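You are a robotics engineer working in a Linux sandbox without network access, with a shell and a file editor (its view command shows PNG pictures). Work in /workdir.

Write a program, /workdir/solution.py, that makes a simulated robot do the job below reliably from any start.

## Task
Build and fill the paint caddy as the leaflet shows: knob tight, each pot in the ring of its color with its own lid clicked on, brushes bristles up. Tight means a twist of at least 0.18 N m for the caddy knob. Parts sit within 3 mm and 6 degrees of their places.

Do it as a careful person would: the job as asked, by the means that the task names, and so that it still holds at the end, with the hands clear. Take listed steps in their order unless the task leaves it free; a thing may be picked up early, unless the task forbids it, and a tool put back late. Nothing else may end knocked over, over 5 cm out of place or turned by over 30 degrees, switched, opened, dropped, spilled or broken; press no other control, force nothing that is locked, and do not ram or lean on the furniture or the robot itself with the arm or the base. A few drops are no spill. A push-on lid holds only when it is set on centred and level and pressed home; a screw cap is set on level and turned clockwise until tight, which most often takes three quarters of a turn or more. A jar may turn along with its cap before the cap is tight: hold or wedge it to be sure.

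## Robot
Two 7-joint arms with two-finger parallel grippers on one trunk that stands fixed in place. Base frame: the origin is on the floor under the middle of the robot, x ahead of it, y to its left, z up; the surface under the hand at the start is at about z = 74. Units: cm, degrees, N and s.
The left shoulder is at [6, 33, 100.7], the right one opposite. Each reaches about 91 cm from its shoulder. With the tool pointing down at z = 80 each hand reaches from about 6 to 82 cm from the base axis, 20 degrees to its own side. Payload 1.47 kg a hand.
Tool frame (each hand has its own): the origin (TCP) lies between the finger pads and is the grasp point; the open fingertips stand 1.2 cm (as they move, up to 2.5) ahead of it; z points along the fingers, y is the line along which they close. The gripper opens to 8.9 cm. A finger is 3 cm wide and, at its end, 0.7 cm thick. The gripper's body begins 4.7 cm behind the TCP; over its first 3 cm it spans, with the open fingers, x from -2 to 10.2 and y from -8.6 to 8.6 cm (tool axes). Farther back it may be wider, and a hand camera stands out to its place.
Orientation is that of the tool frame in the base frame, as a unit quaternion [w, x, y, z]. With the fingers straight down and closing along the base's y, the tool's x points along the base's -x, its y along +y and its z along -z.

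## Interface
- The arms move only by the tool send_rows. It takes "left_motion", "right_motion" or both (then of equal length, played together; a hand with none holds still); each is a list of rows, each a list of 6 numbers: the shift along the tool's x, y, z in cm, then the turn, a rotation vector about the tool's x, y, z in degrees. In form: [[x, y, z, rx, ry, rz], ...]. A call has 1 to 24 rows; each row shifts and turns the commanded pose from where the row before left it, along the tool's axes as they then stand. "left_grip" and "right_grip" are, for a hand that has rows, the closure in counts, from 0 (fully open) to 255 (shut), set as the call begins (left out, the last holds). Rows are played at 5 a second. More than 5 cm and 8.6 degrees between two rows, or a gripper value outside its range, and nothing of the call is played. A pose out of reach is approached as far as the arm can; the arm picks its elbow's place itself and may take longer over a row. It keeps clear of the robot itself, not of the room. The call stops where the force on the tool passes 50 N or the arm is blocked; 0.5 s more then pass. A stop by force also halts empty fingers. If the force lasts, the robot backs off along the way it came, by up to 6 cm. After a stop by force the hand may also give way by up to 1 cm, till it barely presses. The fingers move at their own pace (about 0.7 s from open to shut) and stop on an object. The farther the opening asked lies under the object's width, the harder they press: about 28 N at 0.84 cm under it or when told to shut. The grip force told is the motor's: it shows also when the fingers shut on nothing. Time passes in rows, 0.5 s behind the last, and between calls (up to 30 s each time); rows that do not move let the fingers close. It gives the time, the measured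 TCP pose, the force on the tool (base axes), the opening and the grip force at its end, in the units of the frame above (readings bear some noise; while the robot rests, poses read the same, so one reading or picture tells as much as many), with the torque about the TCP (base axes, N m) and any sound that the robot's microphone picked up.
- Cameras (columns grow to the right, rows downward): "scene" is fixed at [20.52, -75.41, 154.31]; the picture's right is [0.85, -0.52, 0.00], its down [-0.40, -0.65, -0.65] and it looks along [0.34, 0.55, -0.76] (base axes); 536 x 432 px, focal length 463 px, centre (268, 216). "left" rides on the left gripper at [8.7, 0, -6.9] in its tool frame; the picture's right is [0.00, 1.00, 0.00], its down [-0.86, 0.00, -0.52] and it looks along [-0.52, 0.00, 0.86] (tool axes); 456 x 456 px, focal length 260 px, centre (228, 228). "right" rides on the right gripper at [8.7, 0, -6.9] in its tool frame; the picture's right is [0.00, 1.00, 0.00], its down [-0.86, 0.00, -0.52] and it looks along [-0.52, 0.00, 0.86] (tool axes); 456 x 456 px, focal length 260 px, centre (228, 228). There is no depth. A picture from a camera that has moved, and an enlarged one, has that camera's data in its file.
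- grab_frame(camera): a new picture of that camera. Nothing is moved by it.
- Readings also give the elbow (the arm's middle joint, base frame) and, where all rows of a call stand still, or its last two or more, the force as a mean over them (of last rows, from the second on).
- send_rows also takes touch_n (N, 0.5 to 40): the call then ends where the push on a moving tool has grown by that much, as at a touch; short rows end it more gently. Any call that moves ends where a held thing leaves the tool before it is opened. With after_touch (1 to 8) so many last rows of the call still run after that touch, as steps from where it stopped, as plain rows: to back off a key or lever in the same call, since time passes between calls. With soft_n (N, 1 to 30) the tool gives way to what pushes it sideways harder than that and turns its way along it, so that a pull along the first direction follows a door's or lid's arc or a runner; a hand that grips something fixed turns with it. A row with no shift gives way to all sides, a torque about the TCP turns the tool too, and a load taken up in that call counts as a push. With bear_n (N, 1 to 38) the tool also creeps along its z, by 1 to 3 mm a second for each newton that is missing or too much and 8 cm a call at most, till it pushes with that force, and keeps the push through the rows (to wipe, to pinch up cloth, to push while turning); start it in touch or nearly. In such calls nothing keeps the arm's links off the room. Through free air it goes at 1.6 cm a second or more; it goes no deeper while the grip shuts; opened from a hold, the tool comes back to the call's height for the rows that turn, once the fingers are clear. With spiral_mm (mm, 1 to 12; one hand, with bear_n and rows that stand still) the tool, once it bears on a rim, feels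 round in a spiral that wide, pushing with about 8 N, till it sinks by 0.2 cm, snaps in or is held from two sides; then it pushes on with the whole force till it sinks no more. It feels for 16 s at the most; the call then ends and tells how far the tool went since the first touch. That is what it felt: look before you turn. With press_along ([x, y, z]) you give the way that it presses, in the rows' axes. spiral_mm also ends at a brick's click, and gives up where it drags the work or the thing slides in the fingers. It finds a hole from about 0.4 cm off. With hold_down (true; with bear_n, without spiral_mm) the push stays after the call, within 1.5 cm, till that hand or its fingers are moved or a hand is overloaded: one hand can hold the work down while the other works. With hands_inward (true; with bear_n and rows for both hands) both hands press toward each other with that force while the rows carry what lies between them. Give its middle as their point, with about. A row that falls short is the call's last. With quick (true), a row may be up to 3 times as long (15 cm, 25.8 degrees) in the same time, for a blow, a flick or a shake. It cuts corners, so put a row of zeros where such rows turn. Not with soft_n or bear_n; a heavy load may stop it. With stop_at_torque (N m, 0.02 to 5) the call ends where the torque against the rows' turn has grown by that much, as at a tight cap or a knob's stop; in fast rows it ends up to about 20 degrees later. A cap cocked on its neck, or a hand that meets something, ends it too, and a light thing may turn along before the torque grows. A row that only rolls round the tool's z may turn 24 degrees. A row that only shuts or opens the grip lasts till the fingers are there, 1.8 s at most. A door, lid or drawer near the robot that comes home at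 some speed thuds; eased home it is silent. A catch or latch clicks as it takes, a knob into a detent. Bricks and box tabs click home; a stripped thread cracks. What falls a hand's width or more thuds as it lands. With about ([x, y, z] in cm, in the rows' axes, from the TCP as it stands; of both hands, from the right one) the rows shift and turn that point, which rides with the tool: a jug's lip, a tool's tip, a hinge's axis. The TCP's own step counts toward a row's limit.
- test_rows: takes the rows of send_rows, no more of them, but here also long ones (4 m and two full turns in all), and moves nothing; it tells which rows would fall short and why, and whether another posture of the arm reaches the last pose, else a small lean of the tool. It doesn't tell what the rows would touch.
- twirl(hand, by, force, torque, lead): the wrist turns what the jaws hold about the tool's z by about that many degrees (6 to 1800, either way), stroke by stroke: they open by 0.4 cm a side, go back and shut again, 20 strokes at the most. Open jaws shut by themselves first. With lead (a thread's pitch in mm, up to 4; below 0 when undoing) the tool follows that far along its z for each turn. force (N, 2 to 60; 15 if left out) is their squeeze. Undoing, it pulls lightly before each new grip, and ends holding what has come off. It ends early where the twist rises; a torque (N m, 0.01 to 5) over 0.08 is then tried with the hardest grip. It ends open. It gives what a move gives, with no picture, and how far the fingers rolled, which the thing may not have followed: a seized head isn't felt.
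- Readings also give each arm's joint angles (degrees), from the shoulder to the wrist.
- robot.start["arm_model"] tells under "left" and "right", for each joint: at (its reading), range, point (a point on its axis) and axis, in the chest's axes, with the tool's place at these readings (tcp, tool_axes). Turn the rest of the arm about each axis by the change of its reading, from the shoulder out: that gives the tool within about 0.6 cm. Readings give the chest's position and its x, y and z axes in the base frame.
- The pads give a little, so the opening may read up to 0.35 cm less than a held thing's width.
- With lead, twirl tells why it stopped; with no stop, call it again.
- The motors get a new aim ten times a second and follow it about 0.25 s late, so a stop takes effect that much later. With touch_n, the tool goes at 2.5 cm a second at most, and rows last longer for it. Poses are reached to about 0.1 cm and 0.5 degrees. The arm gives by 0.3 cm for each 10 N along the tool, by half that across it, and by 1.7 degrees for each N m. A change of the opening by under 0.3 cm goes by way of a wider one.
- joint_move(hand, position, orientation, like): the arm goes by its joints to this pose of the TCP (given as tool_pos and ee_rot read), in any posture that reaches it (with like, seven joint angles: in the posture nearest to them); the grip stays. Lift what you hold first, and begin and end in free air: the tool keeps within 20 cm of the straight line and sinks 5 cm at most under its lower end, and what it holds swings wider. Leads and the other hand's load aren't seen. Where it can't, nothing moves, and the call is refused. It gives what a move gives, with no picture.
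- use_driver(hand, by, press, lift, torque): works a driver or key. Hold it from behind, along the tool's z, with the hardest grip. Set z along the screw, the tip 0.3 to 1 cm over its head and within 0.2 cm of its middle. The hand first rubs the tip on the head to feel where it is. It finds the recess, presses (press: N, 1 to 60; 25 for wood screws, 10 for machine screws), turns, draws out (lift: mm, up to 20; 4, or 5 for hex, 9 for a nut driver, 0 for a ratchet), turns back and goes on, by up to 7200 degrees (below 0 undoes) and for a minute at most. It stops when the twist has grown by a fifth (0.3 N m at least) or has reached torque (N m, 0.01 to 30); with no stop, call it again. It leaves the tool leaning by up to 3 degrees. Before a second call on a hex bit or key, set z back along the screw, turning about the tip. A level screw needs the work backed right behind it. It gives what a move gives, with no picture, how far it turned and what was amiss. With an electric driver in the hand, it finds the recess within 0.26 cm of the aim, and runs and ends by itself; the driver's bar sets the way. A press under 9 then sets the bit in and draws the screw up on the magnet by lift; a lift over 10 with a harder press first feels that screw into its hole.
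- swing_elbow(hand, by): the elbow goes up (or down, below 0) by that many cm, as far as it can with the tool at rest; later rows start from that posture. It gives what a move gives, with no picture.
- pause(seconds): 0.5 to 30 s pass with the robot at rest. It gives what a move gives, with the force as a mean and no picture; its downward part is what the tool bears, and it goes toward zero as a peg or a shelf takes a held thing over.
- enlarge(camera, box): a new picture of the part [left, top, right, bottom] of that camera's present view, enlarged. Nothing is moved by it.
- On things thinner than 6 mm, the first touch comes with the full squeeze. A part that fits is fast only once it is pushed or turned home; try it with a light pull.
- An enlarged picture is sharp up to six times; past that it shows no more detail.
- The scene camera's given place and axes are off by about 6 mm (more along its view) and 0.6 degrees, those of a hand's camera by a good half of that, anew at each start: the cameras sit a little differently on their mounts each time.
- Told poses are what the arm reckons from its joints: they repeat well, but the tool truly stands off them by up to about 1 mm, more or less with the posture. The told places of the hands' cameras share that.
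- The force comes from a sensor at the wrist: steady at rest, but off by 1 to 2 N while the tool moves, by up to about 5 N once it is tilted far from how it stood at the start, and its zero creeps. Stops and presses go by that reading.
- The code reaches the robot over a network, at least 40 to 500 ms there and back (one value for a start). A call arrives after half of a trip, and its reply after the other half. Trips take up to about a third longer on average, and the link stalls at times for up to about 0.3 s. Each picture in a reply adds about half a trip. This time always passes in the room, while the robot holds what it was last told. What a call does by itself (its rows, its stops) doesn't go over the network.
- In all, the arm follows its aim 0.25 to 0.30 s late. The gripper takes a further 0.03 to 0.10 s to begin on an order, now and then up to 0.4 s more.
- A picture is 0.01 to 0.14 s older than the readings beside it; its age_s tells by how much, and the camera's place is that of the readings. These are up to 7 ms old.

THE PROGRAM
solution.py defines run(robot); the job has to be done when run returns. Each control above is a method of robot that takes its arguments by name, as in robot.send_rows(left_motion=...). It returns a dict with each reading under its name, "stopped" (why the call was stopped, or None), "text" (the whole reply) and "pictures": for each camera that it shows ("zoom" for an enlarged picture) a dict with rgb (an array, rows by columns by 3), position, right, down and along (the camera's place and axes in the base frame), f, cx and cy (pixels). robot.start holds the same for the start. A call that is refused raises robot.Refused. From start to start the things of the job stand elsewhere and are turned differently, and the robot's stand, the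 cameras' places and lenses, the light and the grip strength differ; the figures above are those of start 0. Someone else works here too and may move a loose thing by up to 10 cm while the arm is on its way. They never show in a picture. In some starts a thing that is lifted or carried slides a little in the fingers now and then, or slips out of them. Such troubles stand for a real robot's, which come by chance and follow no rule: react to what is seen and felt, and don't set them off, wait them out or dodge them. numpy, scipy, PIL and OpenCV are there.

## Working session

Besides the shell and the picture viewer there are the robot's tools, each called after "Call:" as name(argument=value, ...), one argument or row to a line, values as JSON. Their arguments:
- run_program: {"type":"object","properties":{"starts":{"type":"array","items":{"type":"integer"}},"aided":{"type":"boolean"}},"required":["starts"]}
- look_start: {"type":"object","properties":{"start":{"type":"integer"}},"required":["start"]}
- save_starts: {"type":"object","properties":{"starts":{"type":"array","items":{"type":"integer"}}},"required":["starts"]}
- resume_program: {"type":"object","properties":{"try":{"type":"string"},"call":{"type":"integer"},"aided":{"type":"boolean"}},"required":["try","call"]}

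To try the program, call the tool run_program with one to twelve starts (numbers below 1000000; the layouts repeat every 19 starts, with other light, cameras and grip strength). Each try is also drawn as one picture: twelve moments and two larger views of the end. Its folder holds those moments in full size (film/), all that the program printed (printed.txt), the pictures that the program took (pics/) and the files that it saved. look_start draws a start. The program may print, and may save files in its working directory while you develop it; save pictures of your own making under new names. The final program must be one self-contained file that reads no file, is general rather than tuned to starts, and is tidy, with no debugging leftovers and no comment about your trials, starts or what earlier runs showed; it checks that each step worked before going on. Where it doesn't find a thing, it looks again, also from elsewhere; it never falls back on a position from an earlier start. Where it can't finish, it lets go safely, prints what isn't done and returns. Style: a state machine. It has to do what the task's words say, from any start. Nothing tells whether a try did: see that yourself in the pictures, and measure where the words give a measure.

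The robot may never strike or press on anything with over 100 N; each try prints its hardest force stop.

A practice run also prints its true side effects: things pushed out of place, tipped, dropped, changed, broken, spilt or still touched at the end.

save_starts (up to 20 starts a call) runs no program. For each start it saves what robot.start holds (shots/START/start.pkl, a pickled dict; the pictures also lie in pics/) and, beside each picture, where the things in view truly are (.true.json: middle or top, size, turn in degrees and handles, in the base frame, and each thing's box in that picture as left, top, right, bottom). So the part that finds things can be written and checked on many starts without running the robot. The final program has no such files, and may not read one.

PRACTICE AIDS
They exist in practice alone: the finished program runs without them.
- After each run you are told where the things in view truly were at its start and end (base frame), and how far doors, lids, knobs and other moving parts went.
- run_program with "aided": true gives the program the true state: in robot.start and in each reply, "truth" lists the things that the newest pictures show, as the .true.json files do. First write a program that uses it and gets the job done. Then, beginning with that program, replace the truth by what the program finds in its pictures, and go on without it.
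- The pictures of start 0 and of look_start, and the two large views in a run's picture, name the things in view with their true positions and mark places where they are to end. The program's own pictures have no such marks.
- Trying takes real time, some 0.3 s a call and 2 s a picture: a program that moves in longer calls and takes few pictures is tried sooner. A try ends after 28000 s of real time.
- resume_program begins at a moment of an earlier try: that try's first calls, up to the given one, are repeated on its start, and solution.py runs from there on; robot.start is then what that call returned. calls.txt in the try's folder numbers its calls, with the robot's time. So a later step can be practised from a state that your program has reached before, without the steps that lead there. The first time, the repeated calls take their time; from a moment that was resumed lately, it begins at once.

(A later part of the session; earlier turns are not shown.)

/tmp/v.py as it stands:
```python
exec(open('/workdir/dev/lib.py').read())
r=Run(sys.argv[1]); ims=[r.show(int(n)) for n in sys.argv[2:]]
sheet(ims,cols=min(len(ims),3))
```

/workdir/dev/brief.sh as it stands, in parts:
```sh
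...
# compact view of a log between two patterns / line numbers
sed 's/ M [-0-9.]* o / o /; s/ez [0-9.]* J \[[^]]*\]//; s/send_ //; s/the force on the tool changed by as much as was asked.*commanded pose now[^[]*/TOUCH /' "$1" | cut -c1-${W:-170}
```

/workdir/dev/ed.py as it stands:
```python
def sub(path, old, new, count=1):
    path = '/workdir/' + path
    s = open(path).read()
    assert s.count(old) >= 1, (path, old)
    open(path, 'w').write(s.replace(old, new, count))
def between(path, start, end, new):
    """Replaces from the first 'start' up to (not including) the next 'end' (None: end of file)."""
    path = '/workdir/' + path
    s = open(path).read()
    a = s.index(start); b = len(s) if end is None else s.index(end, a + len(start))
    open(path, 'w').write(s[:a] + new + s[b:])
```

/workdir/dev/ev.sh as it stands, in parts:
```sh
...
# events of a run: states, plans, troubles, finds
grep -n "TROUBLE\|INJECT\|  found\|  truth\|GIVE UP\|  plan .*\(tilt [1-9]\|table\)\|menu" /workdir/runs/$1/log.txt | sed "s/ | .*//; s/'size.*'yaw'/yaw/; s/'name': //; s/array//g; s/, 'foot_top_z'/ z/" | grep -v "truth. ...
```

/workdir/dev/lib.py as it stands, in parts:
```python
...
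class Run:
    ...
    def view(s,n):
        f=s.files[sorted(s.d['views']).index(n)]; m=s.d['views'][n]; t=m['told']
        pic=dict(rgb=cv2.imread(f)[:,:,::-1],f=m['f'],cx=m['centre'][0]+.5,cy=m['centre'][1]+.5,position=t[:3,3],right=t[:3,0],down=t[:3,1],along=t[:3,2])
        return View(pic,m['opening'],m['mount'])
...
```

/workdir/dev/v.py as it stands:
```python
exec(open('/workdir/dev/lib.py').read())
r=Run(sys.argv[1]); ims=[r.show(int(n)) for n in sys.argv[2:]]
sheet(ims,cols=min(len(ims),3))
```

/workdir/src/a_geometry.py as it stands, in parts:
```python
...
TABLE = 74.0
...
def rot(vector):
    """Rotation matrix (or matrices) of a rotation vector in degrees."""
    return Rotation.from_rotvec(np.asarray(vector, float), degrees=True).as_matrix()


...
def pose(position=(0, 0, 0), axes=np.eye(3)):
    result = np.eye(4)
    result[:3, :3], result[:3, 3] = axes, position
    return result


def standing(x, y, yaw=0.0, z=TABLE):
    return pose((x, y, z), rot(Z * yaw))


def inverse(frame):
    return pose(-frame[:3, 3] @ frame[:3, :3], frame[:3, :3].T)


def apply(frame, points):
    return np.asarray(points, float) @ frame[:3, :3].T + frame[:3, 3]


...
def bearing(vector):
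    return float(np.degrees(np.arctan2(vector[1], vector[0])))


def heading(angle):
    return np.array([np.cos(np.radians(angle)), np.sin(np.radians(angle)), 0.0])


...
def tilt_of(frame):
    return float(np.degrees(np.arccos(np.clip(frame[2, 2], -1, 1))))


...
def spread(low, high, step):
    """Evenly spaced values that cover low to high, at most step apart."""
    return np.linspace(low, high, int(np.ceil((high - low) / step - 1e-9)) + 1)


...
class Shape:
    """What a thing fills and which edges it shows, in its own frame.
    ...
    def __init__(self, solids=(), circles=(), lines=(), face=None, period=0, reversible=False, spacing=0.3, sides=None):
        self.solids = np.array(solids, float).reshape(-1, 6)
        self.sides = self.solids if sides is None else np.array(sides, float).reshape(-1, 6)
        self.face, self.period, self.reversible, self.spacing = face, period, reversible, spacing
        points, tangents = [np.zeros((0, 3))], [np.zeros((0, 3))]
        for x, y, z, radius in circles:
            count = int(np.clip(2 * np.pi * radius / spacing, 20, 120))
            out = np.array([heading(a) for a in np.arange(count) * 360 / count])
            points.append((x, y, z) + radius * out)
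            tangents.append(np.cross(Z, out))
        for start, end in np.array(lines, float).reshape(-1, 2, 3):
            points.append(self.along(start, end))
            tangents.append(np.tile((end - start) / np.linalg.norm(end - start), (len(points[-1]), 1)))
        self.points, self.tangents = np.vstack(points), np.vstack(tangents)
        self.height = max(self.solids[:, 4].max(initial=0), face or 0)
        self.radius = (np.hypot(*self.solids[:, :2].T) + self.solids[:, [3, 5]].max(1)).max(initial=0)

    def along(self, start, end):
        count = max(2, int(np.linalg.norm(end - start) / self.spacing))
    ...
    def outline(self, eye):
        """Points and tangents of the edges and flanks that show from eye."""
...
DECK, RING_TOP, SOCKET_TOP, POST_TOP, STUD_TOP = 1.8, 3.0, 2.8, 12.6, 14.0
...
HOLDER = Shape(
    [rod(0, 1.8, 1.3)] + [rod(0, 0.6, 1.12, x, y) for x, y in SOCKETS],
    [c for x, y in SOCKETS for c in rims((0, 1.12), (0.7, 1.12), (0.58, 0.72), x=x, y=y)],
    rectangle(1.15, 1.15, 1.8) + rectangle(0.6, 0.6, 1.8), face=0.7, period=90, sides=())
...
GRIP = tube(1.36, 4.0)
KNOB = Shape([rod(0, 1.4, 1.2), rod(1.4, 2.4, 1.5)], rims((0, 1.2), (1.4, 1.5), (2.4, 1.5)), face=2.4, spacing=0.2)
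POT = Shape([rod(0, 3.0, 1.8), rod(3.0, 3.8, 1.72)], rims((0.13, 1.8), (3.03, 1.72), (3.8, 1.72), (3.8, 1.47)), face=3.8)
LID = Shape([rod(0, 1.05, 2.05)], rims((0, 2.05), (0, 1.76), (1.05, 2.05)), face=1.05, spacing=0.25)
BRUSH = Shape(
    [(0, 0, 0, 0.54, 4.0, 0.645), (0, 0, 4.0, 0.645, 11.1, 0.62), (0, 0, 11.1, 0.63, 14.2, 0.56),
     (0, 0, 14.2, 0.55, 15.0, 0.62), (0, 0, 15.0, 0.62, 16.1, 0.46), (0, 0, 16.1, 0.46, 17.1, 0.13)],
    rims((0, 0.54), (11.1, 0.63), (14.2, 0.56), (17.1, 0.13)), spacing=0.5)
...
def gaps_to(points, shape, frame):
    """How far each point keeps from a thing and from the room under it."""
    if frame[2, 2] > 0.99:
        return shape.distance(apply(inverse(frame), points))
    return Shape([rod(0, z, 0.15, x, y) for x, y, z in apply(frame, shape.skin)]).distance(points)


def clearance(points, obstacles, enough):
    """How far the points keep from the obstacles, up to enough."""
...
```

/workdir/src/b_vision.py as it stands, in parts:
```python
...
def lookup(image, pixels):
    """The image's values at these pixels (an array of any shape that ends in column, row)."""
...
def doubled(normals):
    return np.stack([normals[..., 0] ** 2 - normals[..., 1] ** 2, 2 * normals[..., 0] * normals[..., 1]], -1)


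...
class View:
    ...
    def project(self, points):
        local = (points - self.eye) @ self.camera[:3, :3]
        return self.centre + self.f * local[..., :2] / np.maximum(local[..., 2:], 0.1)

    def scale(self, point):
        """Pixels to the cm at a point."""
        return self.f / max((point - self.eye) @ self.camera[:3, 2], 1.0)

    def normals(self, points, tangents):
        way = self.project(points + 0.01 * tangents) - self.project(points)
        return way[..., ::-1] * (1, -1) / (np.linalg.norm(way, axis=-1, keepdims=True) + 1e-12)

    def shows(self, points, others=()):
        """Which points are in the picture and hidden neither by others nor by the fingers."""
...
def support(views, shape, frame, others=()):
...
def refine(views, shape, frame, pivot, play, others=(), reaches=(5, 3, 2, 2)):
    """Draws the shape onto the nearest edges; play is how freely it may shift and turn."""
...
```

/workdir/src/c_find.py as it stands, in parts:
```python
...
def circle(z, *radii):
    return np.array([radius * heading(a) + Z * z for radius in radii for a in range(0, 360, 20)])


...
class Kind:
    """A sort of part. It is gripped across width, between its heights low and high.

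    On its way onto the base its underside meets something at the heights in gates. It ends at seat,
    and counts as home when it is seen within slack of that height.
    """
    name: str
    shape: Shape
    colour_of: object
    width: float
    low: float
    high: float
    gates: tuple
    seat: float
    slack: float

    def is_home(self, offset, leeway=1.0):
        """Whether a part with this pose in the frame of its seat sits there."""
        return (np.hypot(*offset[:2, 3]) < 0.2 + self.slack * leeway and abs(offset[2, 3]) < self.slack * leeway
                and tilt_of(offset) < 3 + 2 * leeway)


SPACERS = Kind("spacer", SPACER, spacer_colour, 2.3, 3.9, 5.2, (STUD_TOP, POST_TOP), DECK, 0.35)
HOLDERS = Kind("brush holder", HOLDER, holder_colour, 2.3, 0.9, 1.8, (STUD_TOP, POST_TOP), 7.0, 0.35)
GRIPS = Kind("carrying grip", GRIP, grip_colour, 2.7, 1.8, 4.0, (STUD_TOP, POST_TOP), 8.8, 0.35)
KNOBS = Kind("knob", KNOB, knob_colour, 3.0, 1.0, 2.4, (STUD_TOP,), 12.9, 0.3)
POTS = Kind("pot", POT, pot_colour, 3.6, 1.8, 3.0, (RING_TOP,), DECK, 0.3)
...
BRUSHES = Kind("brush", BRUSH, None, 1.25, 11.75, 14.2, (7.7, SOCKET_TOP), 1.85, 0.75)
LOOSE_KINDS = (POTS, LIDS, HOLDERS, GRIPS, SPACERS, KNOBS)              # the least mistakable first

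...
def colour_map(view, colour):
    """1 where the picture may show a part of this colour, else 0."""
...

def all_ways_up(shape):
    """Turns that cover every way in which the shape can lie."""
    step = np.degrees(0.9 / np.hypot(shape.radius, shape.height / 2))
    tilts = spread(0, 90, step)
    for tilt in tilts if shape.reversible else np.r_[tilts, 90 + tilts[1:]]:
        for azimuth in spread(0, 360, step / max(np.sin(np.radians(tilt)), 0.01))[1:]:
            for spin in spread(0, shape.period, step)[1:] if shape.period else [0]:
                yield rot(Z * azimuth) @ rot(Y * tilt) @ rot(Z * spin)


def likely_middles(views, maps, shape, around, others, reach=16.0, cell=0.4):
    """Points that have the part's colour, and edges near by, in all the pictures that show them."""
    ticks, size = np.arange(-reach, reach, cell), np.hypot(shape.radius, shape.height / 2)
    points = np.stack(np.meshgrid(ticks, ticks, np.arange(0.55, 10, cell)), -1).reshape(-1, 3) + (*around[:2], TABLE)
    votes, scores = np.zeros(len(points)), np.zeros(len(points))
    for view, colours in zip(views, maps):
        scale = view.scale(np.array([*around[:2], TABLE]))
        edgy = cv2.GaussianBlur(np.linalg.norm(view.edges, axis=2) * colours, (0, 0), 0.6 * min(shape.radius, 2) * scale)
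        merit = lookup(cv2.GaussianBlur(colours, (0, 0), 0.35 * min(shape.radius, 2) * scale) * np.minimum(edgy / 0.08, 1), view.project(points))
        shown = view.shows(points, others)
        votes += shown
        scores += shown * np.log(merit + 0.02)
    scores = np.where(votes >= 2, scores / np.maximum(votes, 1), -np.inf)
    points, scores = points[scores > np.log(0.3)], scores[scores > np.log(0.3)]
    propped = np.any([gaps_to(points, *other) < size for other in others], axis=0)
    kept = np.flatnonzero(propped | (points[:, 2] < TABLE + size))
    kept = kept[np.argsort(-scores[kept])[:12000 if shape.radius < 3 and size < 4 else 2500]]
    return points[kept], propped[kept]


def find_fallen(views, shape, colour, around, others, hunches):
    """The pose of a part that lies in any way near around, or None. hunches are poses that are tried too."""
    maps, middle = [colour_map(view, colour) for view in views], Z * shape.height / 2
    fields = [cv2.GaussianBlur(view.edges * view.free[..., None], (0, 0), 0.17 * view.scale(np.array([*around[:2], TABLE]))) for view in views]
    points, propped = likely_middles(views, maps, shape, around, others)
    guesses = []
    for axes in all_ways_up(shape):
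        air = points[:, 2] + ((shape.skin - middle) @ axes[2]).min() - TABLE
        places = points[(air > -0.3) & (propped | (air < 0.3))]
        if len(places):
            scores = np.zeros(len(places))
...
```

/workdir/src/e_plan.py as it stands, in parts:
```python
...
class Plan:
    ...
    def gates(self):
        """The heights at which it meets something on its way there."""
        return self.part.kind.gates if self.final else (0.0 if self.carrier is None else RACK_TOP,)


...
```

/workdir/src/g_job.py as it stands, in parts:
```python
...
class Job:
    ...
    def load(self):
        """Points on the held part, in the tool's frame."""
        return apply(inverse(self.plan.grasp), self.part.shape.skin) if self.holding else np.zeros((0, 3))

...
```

```bash
cd /workdir && python3 - <<'E'
import pickle
s=pickle.load(open('shots/0/start.pkl','rb'))
m=s['arm_model']
for h in ('left','right'):
    print(h)
    for k,v in m[h].items():
        if isinstance(v,list) and isinstance(v[0],dict):
            for j in v: print('  ',j)
        else: print(' ',k,v)
E
for r in 4056,4090 4326,4348; do sed -n ${r}p runs/018_start25/log.txt | grep -v "truth\|fit\|scene" | sed 's/ F \[[^]]*\] M [-0-9.]*//; s/send_ //' | cut -c1-150 | tail -16; echo; done;  sed -n 1418,1431p runs/018_start45/log.txt | grep -v "truth\|fit\|scene" | sed 's/ F \[[^]]*\] M [-0-9.]*//; s/send_ //' | cut -c1-150
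```

```text
left
  at [39.26, -16.36, -14.71, 121.51, -4.26, 74.32, -153.66]
  range [[-175.0, 175.0], [-116.0, 118.0], [-175.0, 175.0], [-3.0, 181.0], [-175.0, 175.0], [-95.0, 178.0], [-175.0, 175.0]]
  point [[6.0, 33.0, 0.0], [6.0, 33.0, 0.0], [-0.39, 38.22, 28.11], [4.22, 36.17, 29.54], [35.92, 21.17, 27.77], [35.92, 21.17, 27.77], [42.75, 17.8, 18.07]]
  axis [[0.0, 0.0, -1.0], [0.6328, 0.7743, 0.0], [0.2181, -0.1783, -0.9595], [0.4234, 0.9031, -0.0715], [-0.8636, 0.4262, 0.2692], [0.4425, 0.8967, -0.0001], [-0.0009, 0.0005, 1.0]]
  slides [False, False, False, False, False, False, False]
  tcp [42.76, 17.79, 3.09]
  tool_axes [[-1.0, -0.0012, -0.0009], [-0.0012, 1.0, -0.0005], [0.0009, -0.0005, -1.0]]
right
  at [83.57, -18.52, -52.15, 123.39, -15.55, 68.88, -141.71]
  range [[-175.0, 175.0], [-116.0, 118.0], [-175.0, 175.0], [-3.0, 181.0], [-175.0, 175.0], [-95.0, 178.0], [-175.0, 175.0]]
  point [[6.0, -33.0, 0.0], [6.0, -33.0, 0.0], [4.96, -42.25, 27.78], [9.42, -39.68, 28.81], [37.78, -19.67, 23.48], [37.78, -19.67, 23.48], [43.73, -14.92, 13.79]]
  axis [[0.0, 0.0, 1.0], [-0.9937, 0.1119, 0.0], [-0.0355, -0.3156, 0.9482], [-0.526, 0.8127, 0.2508], [0.7291, 0.5827, -0.359], [-0.6241, 0.7813, 0.0006], [0.0006, 0.0013, -1.0]]
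  slides [False, False, False, False, False, False, False]
  tcp [43.74, -14.9, -1.19]
  tool_axes [[-1.0, -0.0057, -0.0006], [-0.0057, 1.0, 0.0013], [0.0006, 0.0013, -1.0]]
6454.7 APPROACH blue lid
6460.4    #2680 r 21 {'right_grip': 92} p [33.99, -2.89, 85.17] o 5.69 ez 124.51 J [71, 28, -32, 104, -162, -53, 166]  
6461.6    #2681 swing r 0 {'by': 25} p [33.98, -2.88, 85.18] o 5.69 ez 124.89 J [58, 26, -15, 104, -172, -52, 176]  
6461.6 GRASP blue lid
6463.6    #2683 r 5  p [33.95, -2.99, 78.41] o 5.69 ez 122.7 J [63, 33, -23, 107, -162, -44, 166]  
6464.9    #2685 r 3  p [33.99, -2.82, 78.44] o 5.69 ez 122.52 J [65, 34, -26, 106, -160, -44, 164]  
6466.6    #2686 r 3 {'touch_n': 5} p [34.02, -2.98, 76.62] o 5.69 ez 121.51 J [67, 36, -28, 106, -157, -43, 161]  
6468.2    #2687 r 1 {'right_grip': 255} p [34.05, -2.96, 76.68] o 4.04 ez 121.51 J [67, 36, -28, 106, -157, -43, 161]  
6468.2 LIFT blue lid
6469.4    #2688 r 3  p [34.01, -2.98, 79.14] o 4.04 ez 122.11 J [73, 35, -36, 107, -153, -47, 158]  
6469.4       hold: pic#2689 s 0.82/0.82/0.82/0.82 origin in tool [ 0.01 -0.02  2.52] change [ 0.01 -0.02 -0.15] turn [-0.11  0.    0.  ] True
6469.4 CARRY blue lid
6470.8    #2690 swing r 0 {'by': 25} p [33.99, -2.96, 79.15] o 4.04 ez 122.7 J [65, 33, -25, 106, -161, -46, 165]  
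6474.0    #2691 r 20  p [54.73, -3.98, 84.46] o 4.04 ez 104.58 J [36, 74, -38, 23, -143, -87, 136]  
6474.8    #2692 r 5  p [54.81, -4.05, 84.5] o 4.04 ez 105.19 J [37, 73, -39, 26, -143, -86, 136]  
6474.8 TROUBLE the right hand did not get where it was sent (it fell short) | 6 | right_joint angles: [36.9, 73.3, -38.9, 25.6, -143.0, -86.5, 135.6] 

6845.3 LIFT yellow lid
6846.4    #2866 r 3  p [32.17, -7.22, 79.34] o 4.04 ez 116.2 J [62, 49, 16, 110, 122, -75, -14]  
6846.4       hold: pic#2867 s 0.84/0.85/0.83/0.83 origin in tool [1.19 0.   2.97] change [0.03 0.   0.05] turn [-0.  0. -0.] True
6846.4 CARRY yellow lid
6851.6    #2868 r 24  p [56.62, -14.61, 91.97] o 4.04 ez 108.09 J [10, 67, 31, 25, 163, -94, -104]  
6853.0    #2869 r 4  p [57.72, -16.05, 87.78] o 4.04 ez 107.51 J [6, 68, 37, 31, 158, -89, -104]  
6853.9    #2870 r 5  p [57.83, -16.13, 87.68] o 4.04 ez 105.6 J [8, 73, 40, 23, 154, -93, -105]  
6853.9 TROUBLE the right hand did not get where it was sent (it fell short) | .5, 72.8, 40.1, 22.7, 154.0, -92.8, -105.3] | right_elbow: [34.49, -25.8
6853.9 RECOVER yellow lid
6855.2    #2872 r 3  p [57.83, -16.11, 87.7] o 4.04 ez 105.6 J [8, 73, 40, 23, 154, -93, -105]  
6855.2 CARRY yellow lid
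6856.3    #2873 swing r 0 {'by': 25} p [57.83, -16.11, 87.7] o 4.04 ez 105.6 J [8, 73, 40, 23, 154, -93, -105]  
6857.6    #2874 r 24  p [57.71, -16.18, 89.48] o 4.04 ez 107.28 J [6, 70, 42, 27, 153, -92, -104]  
6858.4    #2875 r 11  p [57.66, -16.08, 89.41] o 4.04 ez 107.11 J [6, 70, 42, 26, 153, -93, -104]  
6859.5    #2876 r 21  p [55.3, -15.02, 88.42] o 4.04 ez 106.51 J [9, 71, 38, 27, 155, -96, -117]  
6859.5 TROUBLE the right hand did not get where it was sent (it fell short) | ngles: [9.3, 70.7, 38.4, 27.0, 154.9, -95.8, -116.9] | right_elbow: [34.

1882.9    #1016 r 24 {'touch_n': 4} p [60.79, -24.3, 82.53] o 1.19 ez 126.91 J [18, 18, -13, 130, 130, 32, 33] stopped in row 16 (right hand): the for
1884.4    #1017 r 4  p [60.76, -24.34, 87.83] o 1.19 ez 128.59 J [18, 11, -12, 131, 121, 26, 42]  
1884.4 ALIGN teal brush
1884.4       hold: pic#1018 s 0.46/0.48/0.50/0.50/0.62 origin in tool [3.82 0.03 6.37] change [-0. -0. -0.] turn [-0. -0. -0.] True
1886.1    #1019 r 3  p [60.85, -24.25, 86.19] o 1.19 ez 128.08 J [18, 13, -12, 131, 126, 28, 38]  
1886.1       hold: pic#1020 s 0.47/0.43/0.52/0.50/0.62 origin in tool [4.67 0.03 3.46] change [ 0.85  0.   -2.91] turn [-0.28 34.77 -0.27] True
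1886.1 CARRY teal brush
1890.4    #1021 r 16  p [60.45, -24.52, 85.68] o 1.19 ez 124.59 J [9, 27, -14, 141, 145, 83, 12]  
1890.4 ALIGN teal brush
1890.4       hold: pic#1022 s 0.61/0.62/0.63/0.65/0.65 origin in tool [4.67 0.03 3.46] change [-0. -0.  0.] turn [0. 0. 0.] True
1892.1    #1023 r 3  p [60.72, -24.4, 84.69] o 1.19 ez 124.2 J [11, 28, -15, 140, 146, 82, 13]  
1893.4    #1024 r 3  p [60.69, -24.48, 84.73] o 1.19 ez 124.2 J [10, 28, -15, 141, 147, 83, 12]  
1893.4 TROUBLE the right hand did not get where it was sent (it fell short) |  | right_mean force: [1.28, 1.82, 22.94] | right_moment: [-0.7, 1.77, -0
```

```bash
cd /workdir && grep -n "hold:\|TROUBLE\|plan \|fit BRUSH\|found" runs/018_start45/log.txt | awk -F: '$1>1290 && $1<1560' | sed 's/ | .*//; s/origin in tool//; s/array//g' | cut -c1-150 | awk 'NR<8 || NR>22' | head -36
```

```text
1292:1746.3   found teal brush ('middle', ([60.04, -8.05, 76.74]), 'axis', ([0.22, 0.94, 0.25]), 'fallen', True, 'carrier', False) cpu 8.7
1299:1746.3   plan teal brush right cost 13.2 lean -55 at [ 58.13 -16.11  74.62] tilt 76 yaw -75 -> 121 table cpu 1.9
1302:1760.2       fit BRUSH pic#939 s0.64 v0.83 at [ 58.18 -16.38  74.68] shift [ 0.05 -0.27  0.05] turn [-0.44  0.09  0.4 ] tilt 76.1
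1305:1761.7       fit BRUSH pic#941 s0.67 v1.00 at [ 58.21 -16.27  74.69] shift [0.03 0.11 0.07] turn [-0.5   0.12 -0.05] tilt 76.6
1311:1768.8       hold: pic#946 s 0.70/0.72/0.77/0.76  [4.28 0.04 6.59] change [-0.21  0.04  0.44] turn [-0.06  0.16 -0.  ] True
1317:1781.3       hold: pic#950 s 0.82/0.62/0.82/0.82/0.79  [4.43 0.01 6.75] change [ 0.15 -0.02  0.16] turn [-0.09 -0.    0.13] True
1319:1783.0       hold: pic#952 s 0.81/0.81/0.80/0.81/0.80  [4.43 0.01 6.75] change [-0. -0. -0.] turn [0. 0. 0.] True
1391:1850.1 TROUBLE the teal brush does not go into its place
1405:1867.3       hold: pic#1006 s 0.53/0.51/0.58/0.58/0.60  [4.12 0.03 6.55] change [-0. -0. -0.] turn [ 0.  0. -0.] True
1407:1869.0       hold: pic#1008 s 0.54/0.50/0.50/0.56/0.60  [3.82 0.03 6.37] change [-0.3  -0.01 -0.18] turn [ 0.02  0.   -0.03] True
1413:1875.8       hold: pic#1012 s 0.51/0.50/0.53/0.56/0.59  [3.82 0.03 6.37] change [-0. -0. -0.] turn [0. 0. 0.] True
1415:1877.4       hold: pic#1014 s 0.49/0.50/0.55/0.55/0.61  [3.82 0.03 6.37] change [-0. -0. -0.] turn [ 0.  0. -0.] True
1421:1884.4       hold: pic#1018 s 0.46/0.48/0.50/0.50/0.62  [3.82 0.03 6.37] change [-0. -0. -0.] turn [-0. -0. -0.] True
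1423:1886.1       hold: pic#1020 s 0.47/0.43/0.52/0.50/0.62  [4.67 0.03 3.46] change [ 0.85  0.   -2.91] turn [-0.28 34.77 -0.27] True
1427:1890.4       hold: pic#1022 s 0.61/0.62/0.63/0.65/0.65  [4.67 0.03 3.46] change [-0. -0.  0.] turn [0. 0. 0.] True
1430:1893.4 TROUBLE the right hand did not get where it was sent (it fell short)
1444:1906.1       hold: pic#1030 s 0.61/0.61/0.61/0.70/0.71  [4.67 0.03 3.46] change [-0. -0.  0.] turn [-0. -0. -0.] True
1452:1913.0   plan teal brush right cost 3.0 lean 50 at [43.05 -6.05 74.64] tilt 90 yaw 87 -> 115 base cpu 0.8
1457:1923.3       fit BRUSH pic#1038 s0.85 v0.80 at [43.81 -6.61 74.59] shift [ 0.76 -0.57 -0.06] turn [0.25 0.26 0.42] tilt 89.6
1460:1925.3       fit BRUSH pic#1040 s0.73 v1.00 at [43.81 -6.54 74.62] shift [ 0.01  0.07 -0.02] turn [0.04 0.09 0.04] tilt 89.5
1466:1931.6       hold: pic#1045 s 0.57/0.59/0.59/0.34  [-6.1  -0.    8.24] change [-0.05 -0.   -0.01] turn [-0.01 -0.34  0.01] True
1472:1940.7       hold: pic#1049 s 0.60/0.56/0.61/0.61/0.51  [-6.01  0.02  8.15] change [ 0.09  0.02 -0.09] turn [-0.1  -0.   -0.12] True
1475:1942.8       hold: pic#1052 s 0.61/0.57/0.61/0.61/0.54  [-6.19  0.02  8.34] change [-0.17  0.01  0.18] turn [-0.03  0.   -0.03] True
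1486:1955.8       fit BRUSH pic#1060 s0.63 v0.79 at [63.44 -0.47 77.35] shift [ 0.03 -0.09  1.5 ] turn [-0.24 -0.62  0.  ] tilt 0.7
1487:1955.8 TROUBLE the teal brush is not seen in its place
```

```bash
cd /workdir && python3 dev/v.py 018_start45 941 952 1008 1020 1052 1060; sed -n 1318,1326p runs/018_start45/log.txt | sed 's/ M [-0-9.]* o / o /; s/ez [0-9.]* J \[[^]]*\]//; s/send_ //' | cut -c1-150;  sed -n 1476,1496p runs/018_start45/log.txt | grep -v "truth {'name': 'brush" | sed "s/ M [-0-9.]* o / o /; s/ez [0-9.]* J \[[^]]*\]//; s/send_ //; s/'size.*'yaw'/yaw/" | cut -c1-150
```

```text
1783.0    #951 r 3  p [61.91, -20.11, 86.9] F [-0.1, 0.6, 0.1] o 1.22   
1783.0       hold: pic#952 s 0.81/0.81/0.80/0.81/0.80 origin in tool [4.43 0.01 6.75] change [-0. -0. -0.] turn [0. 0. 0.] True
1783.0 INSERT teal brush
1784.6    #953 r 3  p [61.84, -20.19, 86.9] F [0.0, 0.4, 0.3] o 1.22   
1787.4    #954 r 24 {'touch_n': 4} p [61.95, -20.15, 85.58] F [-0.1, 0.4, 0.2] o 1.19  stopped in row 11 (right hand): the force on the tool changed b
1788.6    #955 r 3  p [61.9, -20.11, 88.48] F [0.0, 0.7, 0.3] o 1.19   
1788.6 ALIGN teal brush
1788.6       hold: pic#956 s 0.75/0.74/0.74/0.75/0.75 origin in tool [4.43 0.01 6.75] change [-0. -0. -0.] turn [0. 0. 0.] True
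1790.3    #957 r 3  p [61.81, -20.17, 86.88] F [-0.1, 0.5, 0.4] o 1.19   
1942.8       fit BASE pic#1053 s0.81 v0.25 at [60.98  1.6  74.  ] shift [-0.01 -0.01 -0.  ] turn [-0.   -0.01 -0.05] tilt 0.0
1942.8 INSERT teal brush
1944.8    #1054 r 3  p [64.34, -2.78, 92.69] F [0.2, 0.4, -0.2] o 1.19   
1950.3    #1055 r 24 {'touch_n': 4} p [64.28, -2.62, 86.52] F [0.0, 0.5, -0.4] o 1.19   
1952.7    #1056 r 9 {'touch_n': 4} p [64.33, -2.63, 85.88] F [-0.4, -0.5, 2.9] o 1.19   
1952.7 RELEASE teal brush
1953.8    #1057 r 1 {'right_grip': 190} p [64.32, -2.65, 85.65] F [-0.1, 0.6, -0.4] o 2.21   
1955.8    #1058 r 7  p [64.23, -2.61, 97.74] F [-0.1, 0.5, -0.4] o 2.21   
1955.8 CHECK teal brush
1955.8       fit BASE pic#1059 s0.82 v0.31 at [61.    1.61 74.  ] shift [0.02 0.02 0.  ] turn [-0.   -0.01 -0.03] tilt 0.0
1955.8       fit BRUSH pic#1060 s0.63 v0.79 at [63.44 -0.47 77.35] shift [ 0.03 -0.09  1.5 ] turn [-0.24 -0.62  0.  ] tilt 0.7
1955.8 TROUBLE the teal brush is not seen in its place | [-0.1, 0.5, -0.4] | right_mean force: [-0.29, 0.49, -0.12] | right_moment: [0.0, 0.03, -0.02]
1955.8   scene pic 1061
1955.8   truth {'name': 'chubby brush', 'centre': [63.0, 4.2, 84.3], yaw: 77.0, 'tilt': 0, 'foot_top_z': [75.8, 92.9]}
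1955.8   truth {'name': 'chubby brush', 'centre': [63.2, -0.4, 84.3], yaw: -8.0, 'tilt': 0, 'foot_top_z': [75.8, 92.9]}
1955.8   truth {'name': 'chubby brush', 'centre': [63.5, -28.0, 83.1], yaw: -129.0, 'tilt': 0, 'foot_top_z': [74.6, 91.7]}
1955.8   truth {'name': 'chubby brush', 'centre': [63.6, -33.5, 83.1], yaw: -59.0, 'tilt': 0, 'foot_top_z': [74.6, 91.7]}
1955.8 RECOVER teal brush
1957.8    #1062 r 3  p [64.23, -2.61, 97.72] F [-0.2, 0.5, -0.5] o 2.21   
1959.1    #1063 r 3  p [64.23, -2.61, 97.72] F [-0.1, 0.4, -0.4] o 2.21   
```

View /tmp/a.png

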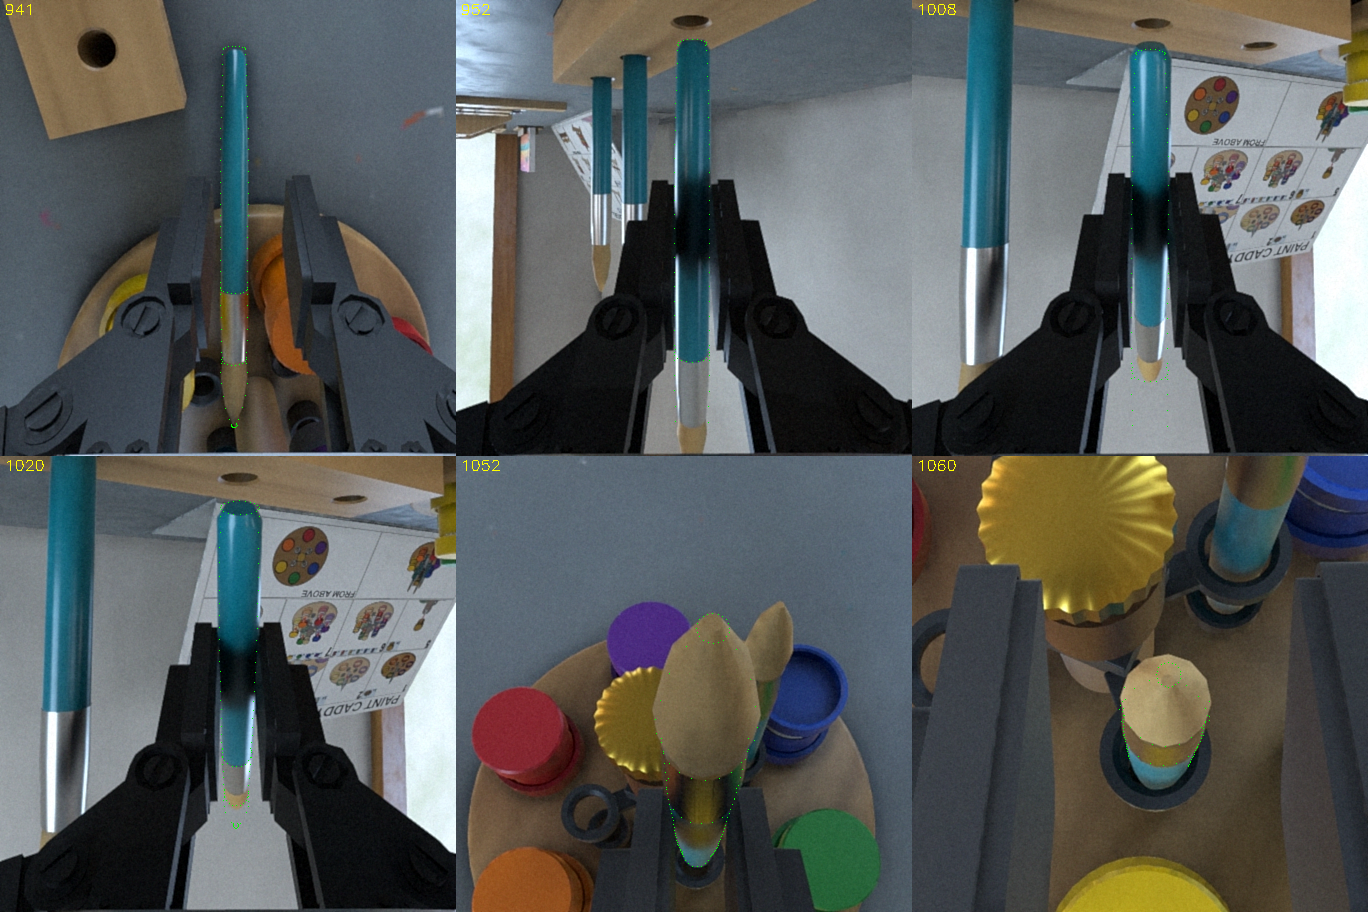

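```bash
cd /workdir && cat > dev/f2.py <<'E'
exec(open('/workdir/dev/lib.py').read())
# radial brightness profile of lids
for name,k,up in [('018_start18',1,1),('018_start18',2,1),('018_start18',4,0),('018_start45',0,0),('018_start45',2,1),('018_start25',5,0)]:
    r=Run(name); F=[f for f in r.d['fallen'] if f['shape']=='LID']; f=F[k]
    c=apply(f['result'],Z*.52); views=[r.view(n) for n in f['ns']]
    fr=standing(*c[:2]); fr=refine(views,LID,fr,fr,(.5,.5,.05,0,0,0)).pose
    for v in views:
        P=np.array([apply(fr,circle(1.05,q)) for q in (1.2,1.4,1.55,1.7,1.8,1.9,2.0)])
        val=lookup(v.soft,v.project(P)).max(2)**2
        print(name,f['colour'],'up' if up else 'down',round(v.scale(c)),np.median(val/val[2],axis=1))
E
python3 dev/f2.py
```

```text
018_start18 blue up 11 [1.   1.   1.   0.99 0.97 0.91 0.84]
018_start18 blue up 12 [1.   1.   1.   0.99 0.97 0.93 0.84]
018_start18 blue up 15 [1.   1.   1.   1.   0.99 0.94 0.83]
018_start18 blue up 12 [1.   1.   1.   1.   0.98 0.93 0.83]
018_start18 blue up 12 [1.   1.   1.   1.   0.98 0.92 0.83]
018_start18 blue up 12 [1.   1.   1.   1.   0.98 0.94 0.85]
018_start18 blue down 12 [1.15 1.02 1.   1.19 1.41 1.54 1.49]
018_start18 blue down 12 [1.12 1.02 1.   1.2  1.44 1.55 1.51]
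018_start18 blue down 12 [1.18 1.04 1.   1.19 1.43 1.62 1.59]
018_start45 yellow down 12 [1.19 1.05 1.   1.15 1.41 1.58 1.55]
018_start45 yellow down 12 [1.15 1.05 1.   1.14 1.39 1.49 1.32]
018_start45 yellow down 12 [1.18 1.06 1.   1.18 1.5  1.65 1.42]
018_start45 blue up 10 [1.   1.   1.   1.   0.97 0.92 0.82]
018_start45 blue up 12 [1.   1.   1.   1.   0.98 0.94 0.82]
018_start45 blue up 14 [1.   1.   1.   1.   0.99 0.95 0.8 ]
018_start25 yellow down 12 [1.2  1.06 1.   1.19 1.44 1.59 1.49]
018_start25 yellow down 12 [1.16 1.04 1.   1.18 1.44 1.59 1.43]
018_start25 yellow down 11 [1.14 1.04 1.   1.18 1.41 1.56 1.47]
```

```bash
cd /workdir && cp -r src /tmp/src_018 && cat > /tmp/e.py <<'E'
exec(open('/workdir/dev/ed.py').read())
C='src/c_find.py'
between(C,'''    On its way onto the base its underside meets''','''    def is_home''','''    On its way onto the base its underside meets something at the heights in gates. It ends at seat,
    and counts as home when it is seen within slack of that height. Upside down it is gripped across
    the width and to the depth in under. It has its own colour up to the height painted.
    """
    name: str
    shape: Shape
    colour_of: object
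    width: float
    low: float
    high: float
    gates: tuple
    seat: float
    slack: float
    under: tuple = None
    painted: float = np.inf

    @property
    def upturned(self):
        """How it is gripped when it stands on its head, with heights from what is then its underside."""
        width, depth = self.under
        return replace(self, width=width, low=self.shape.height - depth, high=self.shape.height)

''')
between(C,'HOLDERS = Kind(','LOOSE_KINDS','''HOLDERS = Kind("brush holder", HOLDER, holder_colour, 2.3, 0.9, 1.8, (STUD_TOP, POST_TOP), 7.0, 0.35, (6.15, 0.8))
GRIPS = Kind("carrying grip", GRIP, grip_colour, 2.7, 1.8, 4.0, (STUD_TOP, POST_TOP), 8.8, 0.35)
KNOBS = Kind("knob", KNOB, knob_colour, 3.0, 1.0, 2.4, (STUD_TOP,), 12.9, 0.3, (2.4, 0.85))
POTS = Kind("pot", POT, pot_colour, 3.6, 1.8, 3.0, (RING_TOP,), DECK, 0.3, (3.6, 1.6), 3.0)
LIDS = Kind("lid", LID, lid_colour, 4.1, 0.3, 1.05, (5.6,), 4.9, 0.2, (4.1, 0.75))
BRUSHES = Kind("brush", BRUSH, None, 1.25, 11.75, 14.2, (7.7, SOCKET_TOP), 1.85, 0.75, None, 11.0)
''')
between(C,'def all_ways_up',None,'''def all_ways_up(shape):
    """Turns that cover every way in which the shape can lie."""
    step = np.degrees(0.9 / shape.size)
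    tilts = spread(0, 90, step)
    for tilt in tilts if shape.reversible else np.r_[tilts, 90 + tilts[1:]]:
        for azimuth in spread(0, 360, step / max(np.sin(np.radians(tilt)), 0.01))[1:]:
            for spin in spread(0, shape.period, step)[1:] if shape.period else [0]:
                yield rot(Z * azimuth) @ rot(Y * tilt) @ rot(Z * spin)


def at_rest(shape, frame, eye):
    """The pose on the bare table (upright, on its side or on its head) that looks most like frame from eye."""
    tilt, ray = tilt_of(frame), apply(frame, shape.middle) - eye
    axes = rot(heading(bearing(frame[:3, 2]) + 90) * (90 * round(tilt / 90) - tilt)) @ frame[:3, :3]
    height = TABLE - ((shape.skin - shape.middle) @ axes[2]).min()
    return pose(eye + ray * (height - eye[2]) / ray[2] - axes @ shape.middle, axes)


class Finder:
    """Finds a part that may lie in any way, within reach of a point, in pictures from several sides."""

    def __init__(self, views, kind, colour, others, around, reach):
        self.views, self.kind, self.shape, self.others = views, kind, kind.shape, others
        self.around, self.reach = np.array([*around[:2], TABLE]), reach
        self.maps = [colour_map(view, colour) for view in views]

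    def middles(self, cell=0.4):
        """Points with the part's colour and with edges near by, and whether another thing may prop it there."""
        shape, ticks = self.shape, np.arange(-self.reach, self.reach, cell)
        points = self.around + np.stack(np.meshgrid(ticks, ticks, np.arange(0.55, 11, cell)), -1).reshape(-1, 3)
        votes, scores = np.zeros(len(points)), np.zeros(len(points))
        for view, colours in zip(self.views, self.maps):
            blur = min(shape.radius, 2) * view.scale(self.around)
            edgy = cv2.GaussianBlur(np.linalg.norm(view.edges, axis=2) * colours, (0, 0), 0.6 * blur)
            merit = cv2.GaussianBlur(colours, (0, 0), 0.35 * blur) * np.minimum(edgy / 0.08, 1)
            shown = view.shows(points, self.others)
            votes += shown
            scores += shown * np.log(lookup(merit, view.project(points)) + 0.02)
        likely = (votes >= 2) & (scores > votes * np.log(0.3))
        points, scores = points[likely], scores[likely] / votes[likely]
        propped = np.any([gaps_to(points, *other) < shape.size for other in self.others], axis=0)
        kept = np.flatnonzero(propped | (points[:, 2] < TABLE + shape.size))
        kept = kept[np.argsort(-scores[kept])[:12000 if shape.size < 3 else 2500]]
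        return points[kept], propped[kept]

    def guesses(self):
        """Rough poses that suit the edges, best first."""
        shape, (points, propped), guesses = self.shape, self.middles(), []
        fields = [cv2.GaussianBlur(view.edges * view.free[..., None], (0, 0), 0.17 * view.scale(self.around))
                  for view in self.views]
        for axes in all_ways_up(shape):
            air = points[:, 2] + ((shape.skin - shape.middle) @ axes[2]).min() - TABLE
            places = points[(air > -0.3) & (propped | (air < 0.3))]
            if len(places):
                scores, centre = np.zeros(len(places)), np.median(places, axis=0)
                for view, field in zip(self.views, fields):
                    edge, tangents = shape.outline((view.eye - centre) @ axes + shape.middle)
                    stride = 1 + len(edge) // 45
                    edge, tangents = (edge[::stride] - shape.middle) @ axes.T, tangents[::stride] @ axes.T
                    found = lookup(field, view.project(places[:, None] + edge))
                    scores += np.einsum("kni,ni->k", found, doubled(view.normals(centre + edge, tangents))) / len(edge)
                guesses += [(scores[k], pose(places[k] - axes @ shape.middle, axes)) for k in np.argsort(-scores)[:3]]
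        distinct = []
        for _, frame in sorted(guesses, key=lambda guess: -guess[0]):
            if len(distinct) < 40 and all(np.linalg.norm(frame[:3, 3] - other[:3, 3]) > 0.9 for other in distinct):
                distinct.append(frame)
        return distinct

    def colour_share(self, frame):
        """The share of the part's coloured body that has its colour in the pictures."""
        shape, painted = self.shape, self.kind.painted
        flesh = apply(frame, shape.skin[shape.skin[:, 2] < painted] * (0.8, 0.8, 0.9) + 0.1 * shape.middle)
        others = [(Shape(shape.solids[shape.solids[:, 2] > painted]), frame), *self.others]
        values = np.concatenate([lookup(colours, view.project(flesh))[view.shows(flesh, others)]
                                 for view, colours in zip(self.views, self.maps)])
        return values.sum() / max(len(values), 30)

    def right_side_out(self, frame):
        """How well a lid's sides agree with the pictures: the open one is darker inside its rim."""
        agreed, weight = 0.01, 0.02
        for view in self.views:
            eye = apply(inverse(frame), view.eye)
            rim, inside = (apply(frame, circle(LID.height * (eye[2] > 0), radius)) for radius in (1.87, 1.5))
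            shown = view.shows(rim, self.others) & view.shows(inside, self.others)
            if shown.sum() > 5:
                light = [lookup(view.soft, view.project(ring[shown])).max(1) for ring in (rim, inside)]
                facing = (eye[2] / np.linalg.norm(eye)) ** 2
                agreed += facing * ((np.median(light[0] / light[1]) > 1.08) == (eye[2] < 0))
                weight += facing
        return agreed / weight

    def merit(self, match, doubt=0.0):
        """How much speaks for a match; 0 if it cannot be the part."""
        shape, frame = self.shape, match.pose
        twin = any(other is shape and np.linalg.norm(apply(place, shape.middle) - apply(frame, shape.middle)) < 1
                   for other, place in self.others)
        if match.support < 0.45 or match.seen < 0.3 or twin or self.colour_share(frame) < 0.35:
            return 0.0
        sides = 0.3 + 0.7 * self.right_side_out(frame) if self.kind is LIDS else 1.0
        return (match.support - doubt - 0.3) * np.sqrt(match.seen * self.colour_share(frame)) * sides

    def fit(self, frame, shift, rise, sway):
        play = shift, shift, rise, sway, sway, 12 * bool(self.shape.period or tilt_of(frame) % 180 > 1)
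        return refine(self.views, self.shape, frame, pose(apply(frame, self.shape.middle)), play, self.others, (7, 5, 3, 2, 2))

    def best(self, berths, hunches):
        """The part's likeliest pose, or None. It sits in a berth, rests on the table or leans on something."""
        shape, eye = self.shape, np.mean([view.eye for view in self.views], axis=0)
        hunches = sorted(hunches, key=lambda frame: -support(self.views, shape, frame, self.others).support)[:6]
        free = sorted((self.fit(frame, 0.5, 0.5, 12) for frame in hunches + self.guesses()), key=self.merit, reverse=True)[:8]
        free += [self.fit(match.pose @ shape.flip, 0.5, 0.5, 12) for match in free[:4]]
        options = [(-0.03, self.fit(frame, 0.1, 0.05, 1)) for frame in berths]
        for match in free:
            skin, resting = apply(match.pose, shape.skin), at_rest(shape, match.pose, eye)
            if clearance(skin, self.others, 1) < 0.6 and skin[:, 2].min() > TABLE - 0.4:
                options.append((0.04, match))
            if clearance(apply(resting, shape.skin), self.others, 1) > -0.4:
                options.append((0.0, self.fit(resting, 0.5, 0.03, 0.5 * (45 < tilt_of(resting) < 135))))
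        doubt, match = max(options, key=lambda option: self.merit(option[1], option[0]))
        return match.pose if self.merit(match, doubt) > 0.13 else None
''')
sub('src/a_geometry.py','''        self.radius = (np.hypot(*self.solids[:, :2].T) + self.solids[:, [3, 5]].max(1)).max(initial=0)
''','''        self.radius = (np.hypot(*self.solids[:, :2].T) + self.solids[:, [3, 5]].max(1)).max(initial=0)
        self.middle, self.size = Z * self.height / 2, np.hypot(self.radius, self.height / 2)
''')
E
python3 /tmp/e.py
cat > dev/f3.py <<'E'
exec(open('/workdir/dev/lib.py').read())
KIND={k.shape:k for k in LOOSE_KINDS+(BRUSHES,)}
def cases(names):
    for name in names:
        r=Run(name); seen=[]
        for f in r.d['fallen'] or []:
            key=(f['shape'],f['colour'],None if f['result'] is None else apply(f['result'],globals()[f['shape']].middle))
            if any(k[:2]==key[:2] and (key[2] is None and k[2] is None or key[2] is not None and k[2] is not None and np.linalg.norm(k[2]-key[2])<4) for k in seen): continue
            seen.append(key); yield r,f
def truth_at(r,f):
    nm={'LID':f['colour']+' pot lid','POT':f['colour']+' paint pot','BRUSH':'chubby brush','HOLDER':'brush holder','KNOB':'caddy knob','SPACER':'spacer tube','GRIP':'carrying grip'}[f['shape']]
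    return [t for n in f['ns'] for t in r.d['truth'][n] if t['name']==nm]
if __name__=='__main__':
  for r,f in cases(sys.argv[1:]):
    shape=globals()[f['shape']]; kind=KIND[shape]; views=[r.view(n) for n in f['ns']]; t0=time.time()
    F=Finder(views,kind,f['colour'],[(globals()[a],b) for a,b in f['others']],f['around'],f.get('reach',16))
    H=f['hunches']; nb=len(H)//25; 
    res=F.best(f.get('berths',H[:25*nb:25]),H); T=truth_at(r,f)
    s=f"{r.name} {f['ns'][0]} {f['shape']} {time.time()-t0:.0f}s "
    if res is None: print(s,None,[(t['centre'],t['tilt']) for t in T][:4],flush=True); continue
    m=apply(res,shape.middle); t=min(T,key=lambda t:np.linalg.norm(t['centre']-m),default=None); M=support(views,shape,res,F.others)
    print(s,m,'tilt',round(tilt_of(res)),'s%.2f v%.2f m%.2f'%(M.support,M.seen,F.merit(M)),'| err',t and (m-t['centre']),t and t['tilt'],flush=True)
E
export OMP_NUM_THREADS=1; (python3 dev/f3.py 018_start18 018_start45 017_start30 > /tmp/a.txt 2>&1 & python3 dev/f3.py 018_start25 018_start41 017_start25 > /tmp/b.txt 2>&1; wait); cut -c1-170 /tmp/a.txt /tmp/b.txt
```

```text
018_start18 76 SPACER 7s  [55.9  22.71 75.16] tilt 90 s0.75 v0.93 m0.43 | err [-0.1   0.21  0.06] 90
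018_start18 186 KNOB 4s  [49.37 20.17 75.2 ] tilt 0 s0.65 v1.00 m0.34 | err None None
018_start18 253 POT 4s  [58.14 20.18 75.8 ] tilt 90 s0.83 v1.00 m0.50 | err [-0.06  0.18  0.  ] 90
018_start18 490 LID 5s  [ 71.86 -13.35  76.04] tilt 90 s0.79 v1.00 m0.47 | err [0.06 0.05 0.04] 90
018_start18 795 LID 3s  [ 40.61 -28.54  74.53] tilt 0 s0.97 v1.00 m0.67 | err [ 0.01 -0.04 -0.07] 0
018_start18 879 LID 3s  [31.63  8.58 74.52] tilt 180 s0.97 v1.00 m0.67 | err [-0.07  0.18 -0.08] 180
018_start18 948 LID 3s  [35.69  8.04 74.53] tilt 180 s0.97 v1.00 m0.67 | err [-0.01  0.24 -0.07] 180
018_start18 1942 BRUSH 8s  [58.49 -8.78 76.03] tilt 78 s0.63 v1.00 m0.32 | err [-0.01  0.02 -0.07] 79
018_start18 2009 BRUSH 8s  [ 51.36 -11.69  74.63] tilt 90 s0.66 v1.00 m0.34 | err [-0.04  0.01  0.03] 90
018_start45 75 SPACER 6s  [50.15 27.75 75.16] tilt 90 s0.81 v0.87 m0.48 | err [-0.05  0.05  0.06] 90
018_start45 172 KNOB 4s  [47.22 17.94 75.2 ] tilt 0 s0.86 v1.00 m0.56 | err None None
018_start45 224 POT 4s  [61.06 18.95 75.8 ] tilt 90 s0.76 v1.00 m0.45 | err [-0.04  0.05 -0.  ] 90
018_start45 429 LID 6s  [ 58.8  -10.79  74.54] tilt 180 s0.96 v1.00 m0.66 | err None None
018_start45 461 LID 3s  [38.35 -2.03 74.53] tilt 180 s0.97 v1.00 m0.67 | err [ 0.15 -0.13 -0.07] 180
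018_start45 535 LID 4s  [70.87 -9.79 74.53] tilt 0 s0.92 v1.00 m0.61 | err None None
018_start45 931 BRUSH 8s  [60.03 -8.1  76.34] tilt 79 s0.60 v0.95 m0.28 | err [ 0.13 -0.2  -0.06] 76
018_start45 1065 BRUSH 6s  [63.39 -0.55 84.44] tilt 0 s0.66 v0.71 m0.24 | err [ 0.19 -0.15  0.14] 0
017_start30 228 POT 5s  [48.96 17.05 75.8 ] tilt 90 s0.81 v1.00 m0.48 | err [0.06 0.05 0.  ] 90
017_start30 270 POT 5s  [41.74  5.55 75.9 ] tilt 0 s0.97 v1.00 m0.54 | err [0.04 0.05 0.  ] 0
017_start30 621 KNOB 5s  [61.54  0.87 88.01] tilt 0 s0.75 v0.94 m0.42 | err None None
018_start25 99 HOLDER 13s  [47.5   0.38 74.89] tilt 180 s0.70 v1.00 m0.39 | err [-0.   -0.02 -0.01] 180
018_start25 2313 POT 4s  [52.47 19.39 75.81] tilt 90 s0.77 v0.98 m0.46 | err [ 0.17 -0.01  0.01] 90
018_start25 2525 LID 3s  [ 34.63 -12.08  74.52] tilt 180 s0.96 v1.00 m0.66 | err None None
018_start25 2589 LID 3s  [38.34 11.65 74.53] tilt 0 s0.96 v1.00 m0.65 | err None None
018_start25 2726 LID 3s  [33.63 -3.1  74.53] tilt 180 s0.97 v1.00 m0.67 | err None None
018_start25 2800 LID 5s  [ 57.18 -25.3   74.52] tilt 0 s0.97 v1.00 m0.67 | err None None
018_start25 2832 LID 3s  [ 32.18 -10.04  74.53] tilt 180 s0.98 v1.00 m0.68 | err None None
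018_start25 2972 LID 7s  [ 70.4  -18.49  74.53] tilt 0 s0.96 v0.98 m0.66 | err [-0.   -0.09 -0.07] 0
018_start25 3097 BRUSH 6s  None [([62.1, -8.4, 84.3], 0), ([64.0, -27.4, 83.2], 1), ([63.6, -38.4, 83.1], 0), ([63.4, -43.9, 83.1], 0)]
018_start25 3116 BRUSH 7s  None [([62.1, -8.4, 84.3], 0), ([64.0, -27.4, 83.2], 1), ([63.6, -38.4, 83.1], 0), ([63.4, -43.9, 83.1], 0)]
018_start25 3280 BRUSH 8s  [ 60.27 -16.88  76.9 ] tilt 82 s0.68 v0.94 m0.31 | err [-0.03  0.02 -0.1 ] 82
018_start41 105 HOLDER 19s  None [([92.1, 3.7, 74.9], 0), ([92.1, 3.7, 74.9], 0), ([92.1, 3.7, 74.9], 0)]
018_start41 142 HOLDER 14s  None [([92.1, 3.7, 74.9], 0), ([92.1, 3.7, 74.9], 0), ([92.1, 3.7, 74.9], 0)]
018_start41 289 POT 5s  [42.97  2.98 75.91] tilt 0 s0.96 v1.00 m0.51 | err [0.17 0.18 0.01] 0
017_start25 385 LID 4s  [ 73.03 -45.8   74.53] tilt 180 s0.98 v1.00 m0.67 | err [ 0.03 -0.1  -0.07] 180
```

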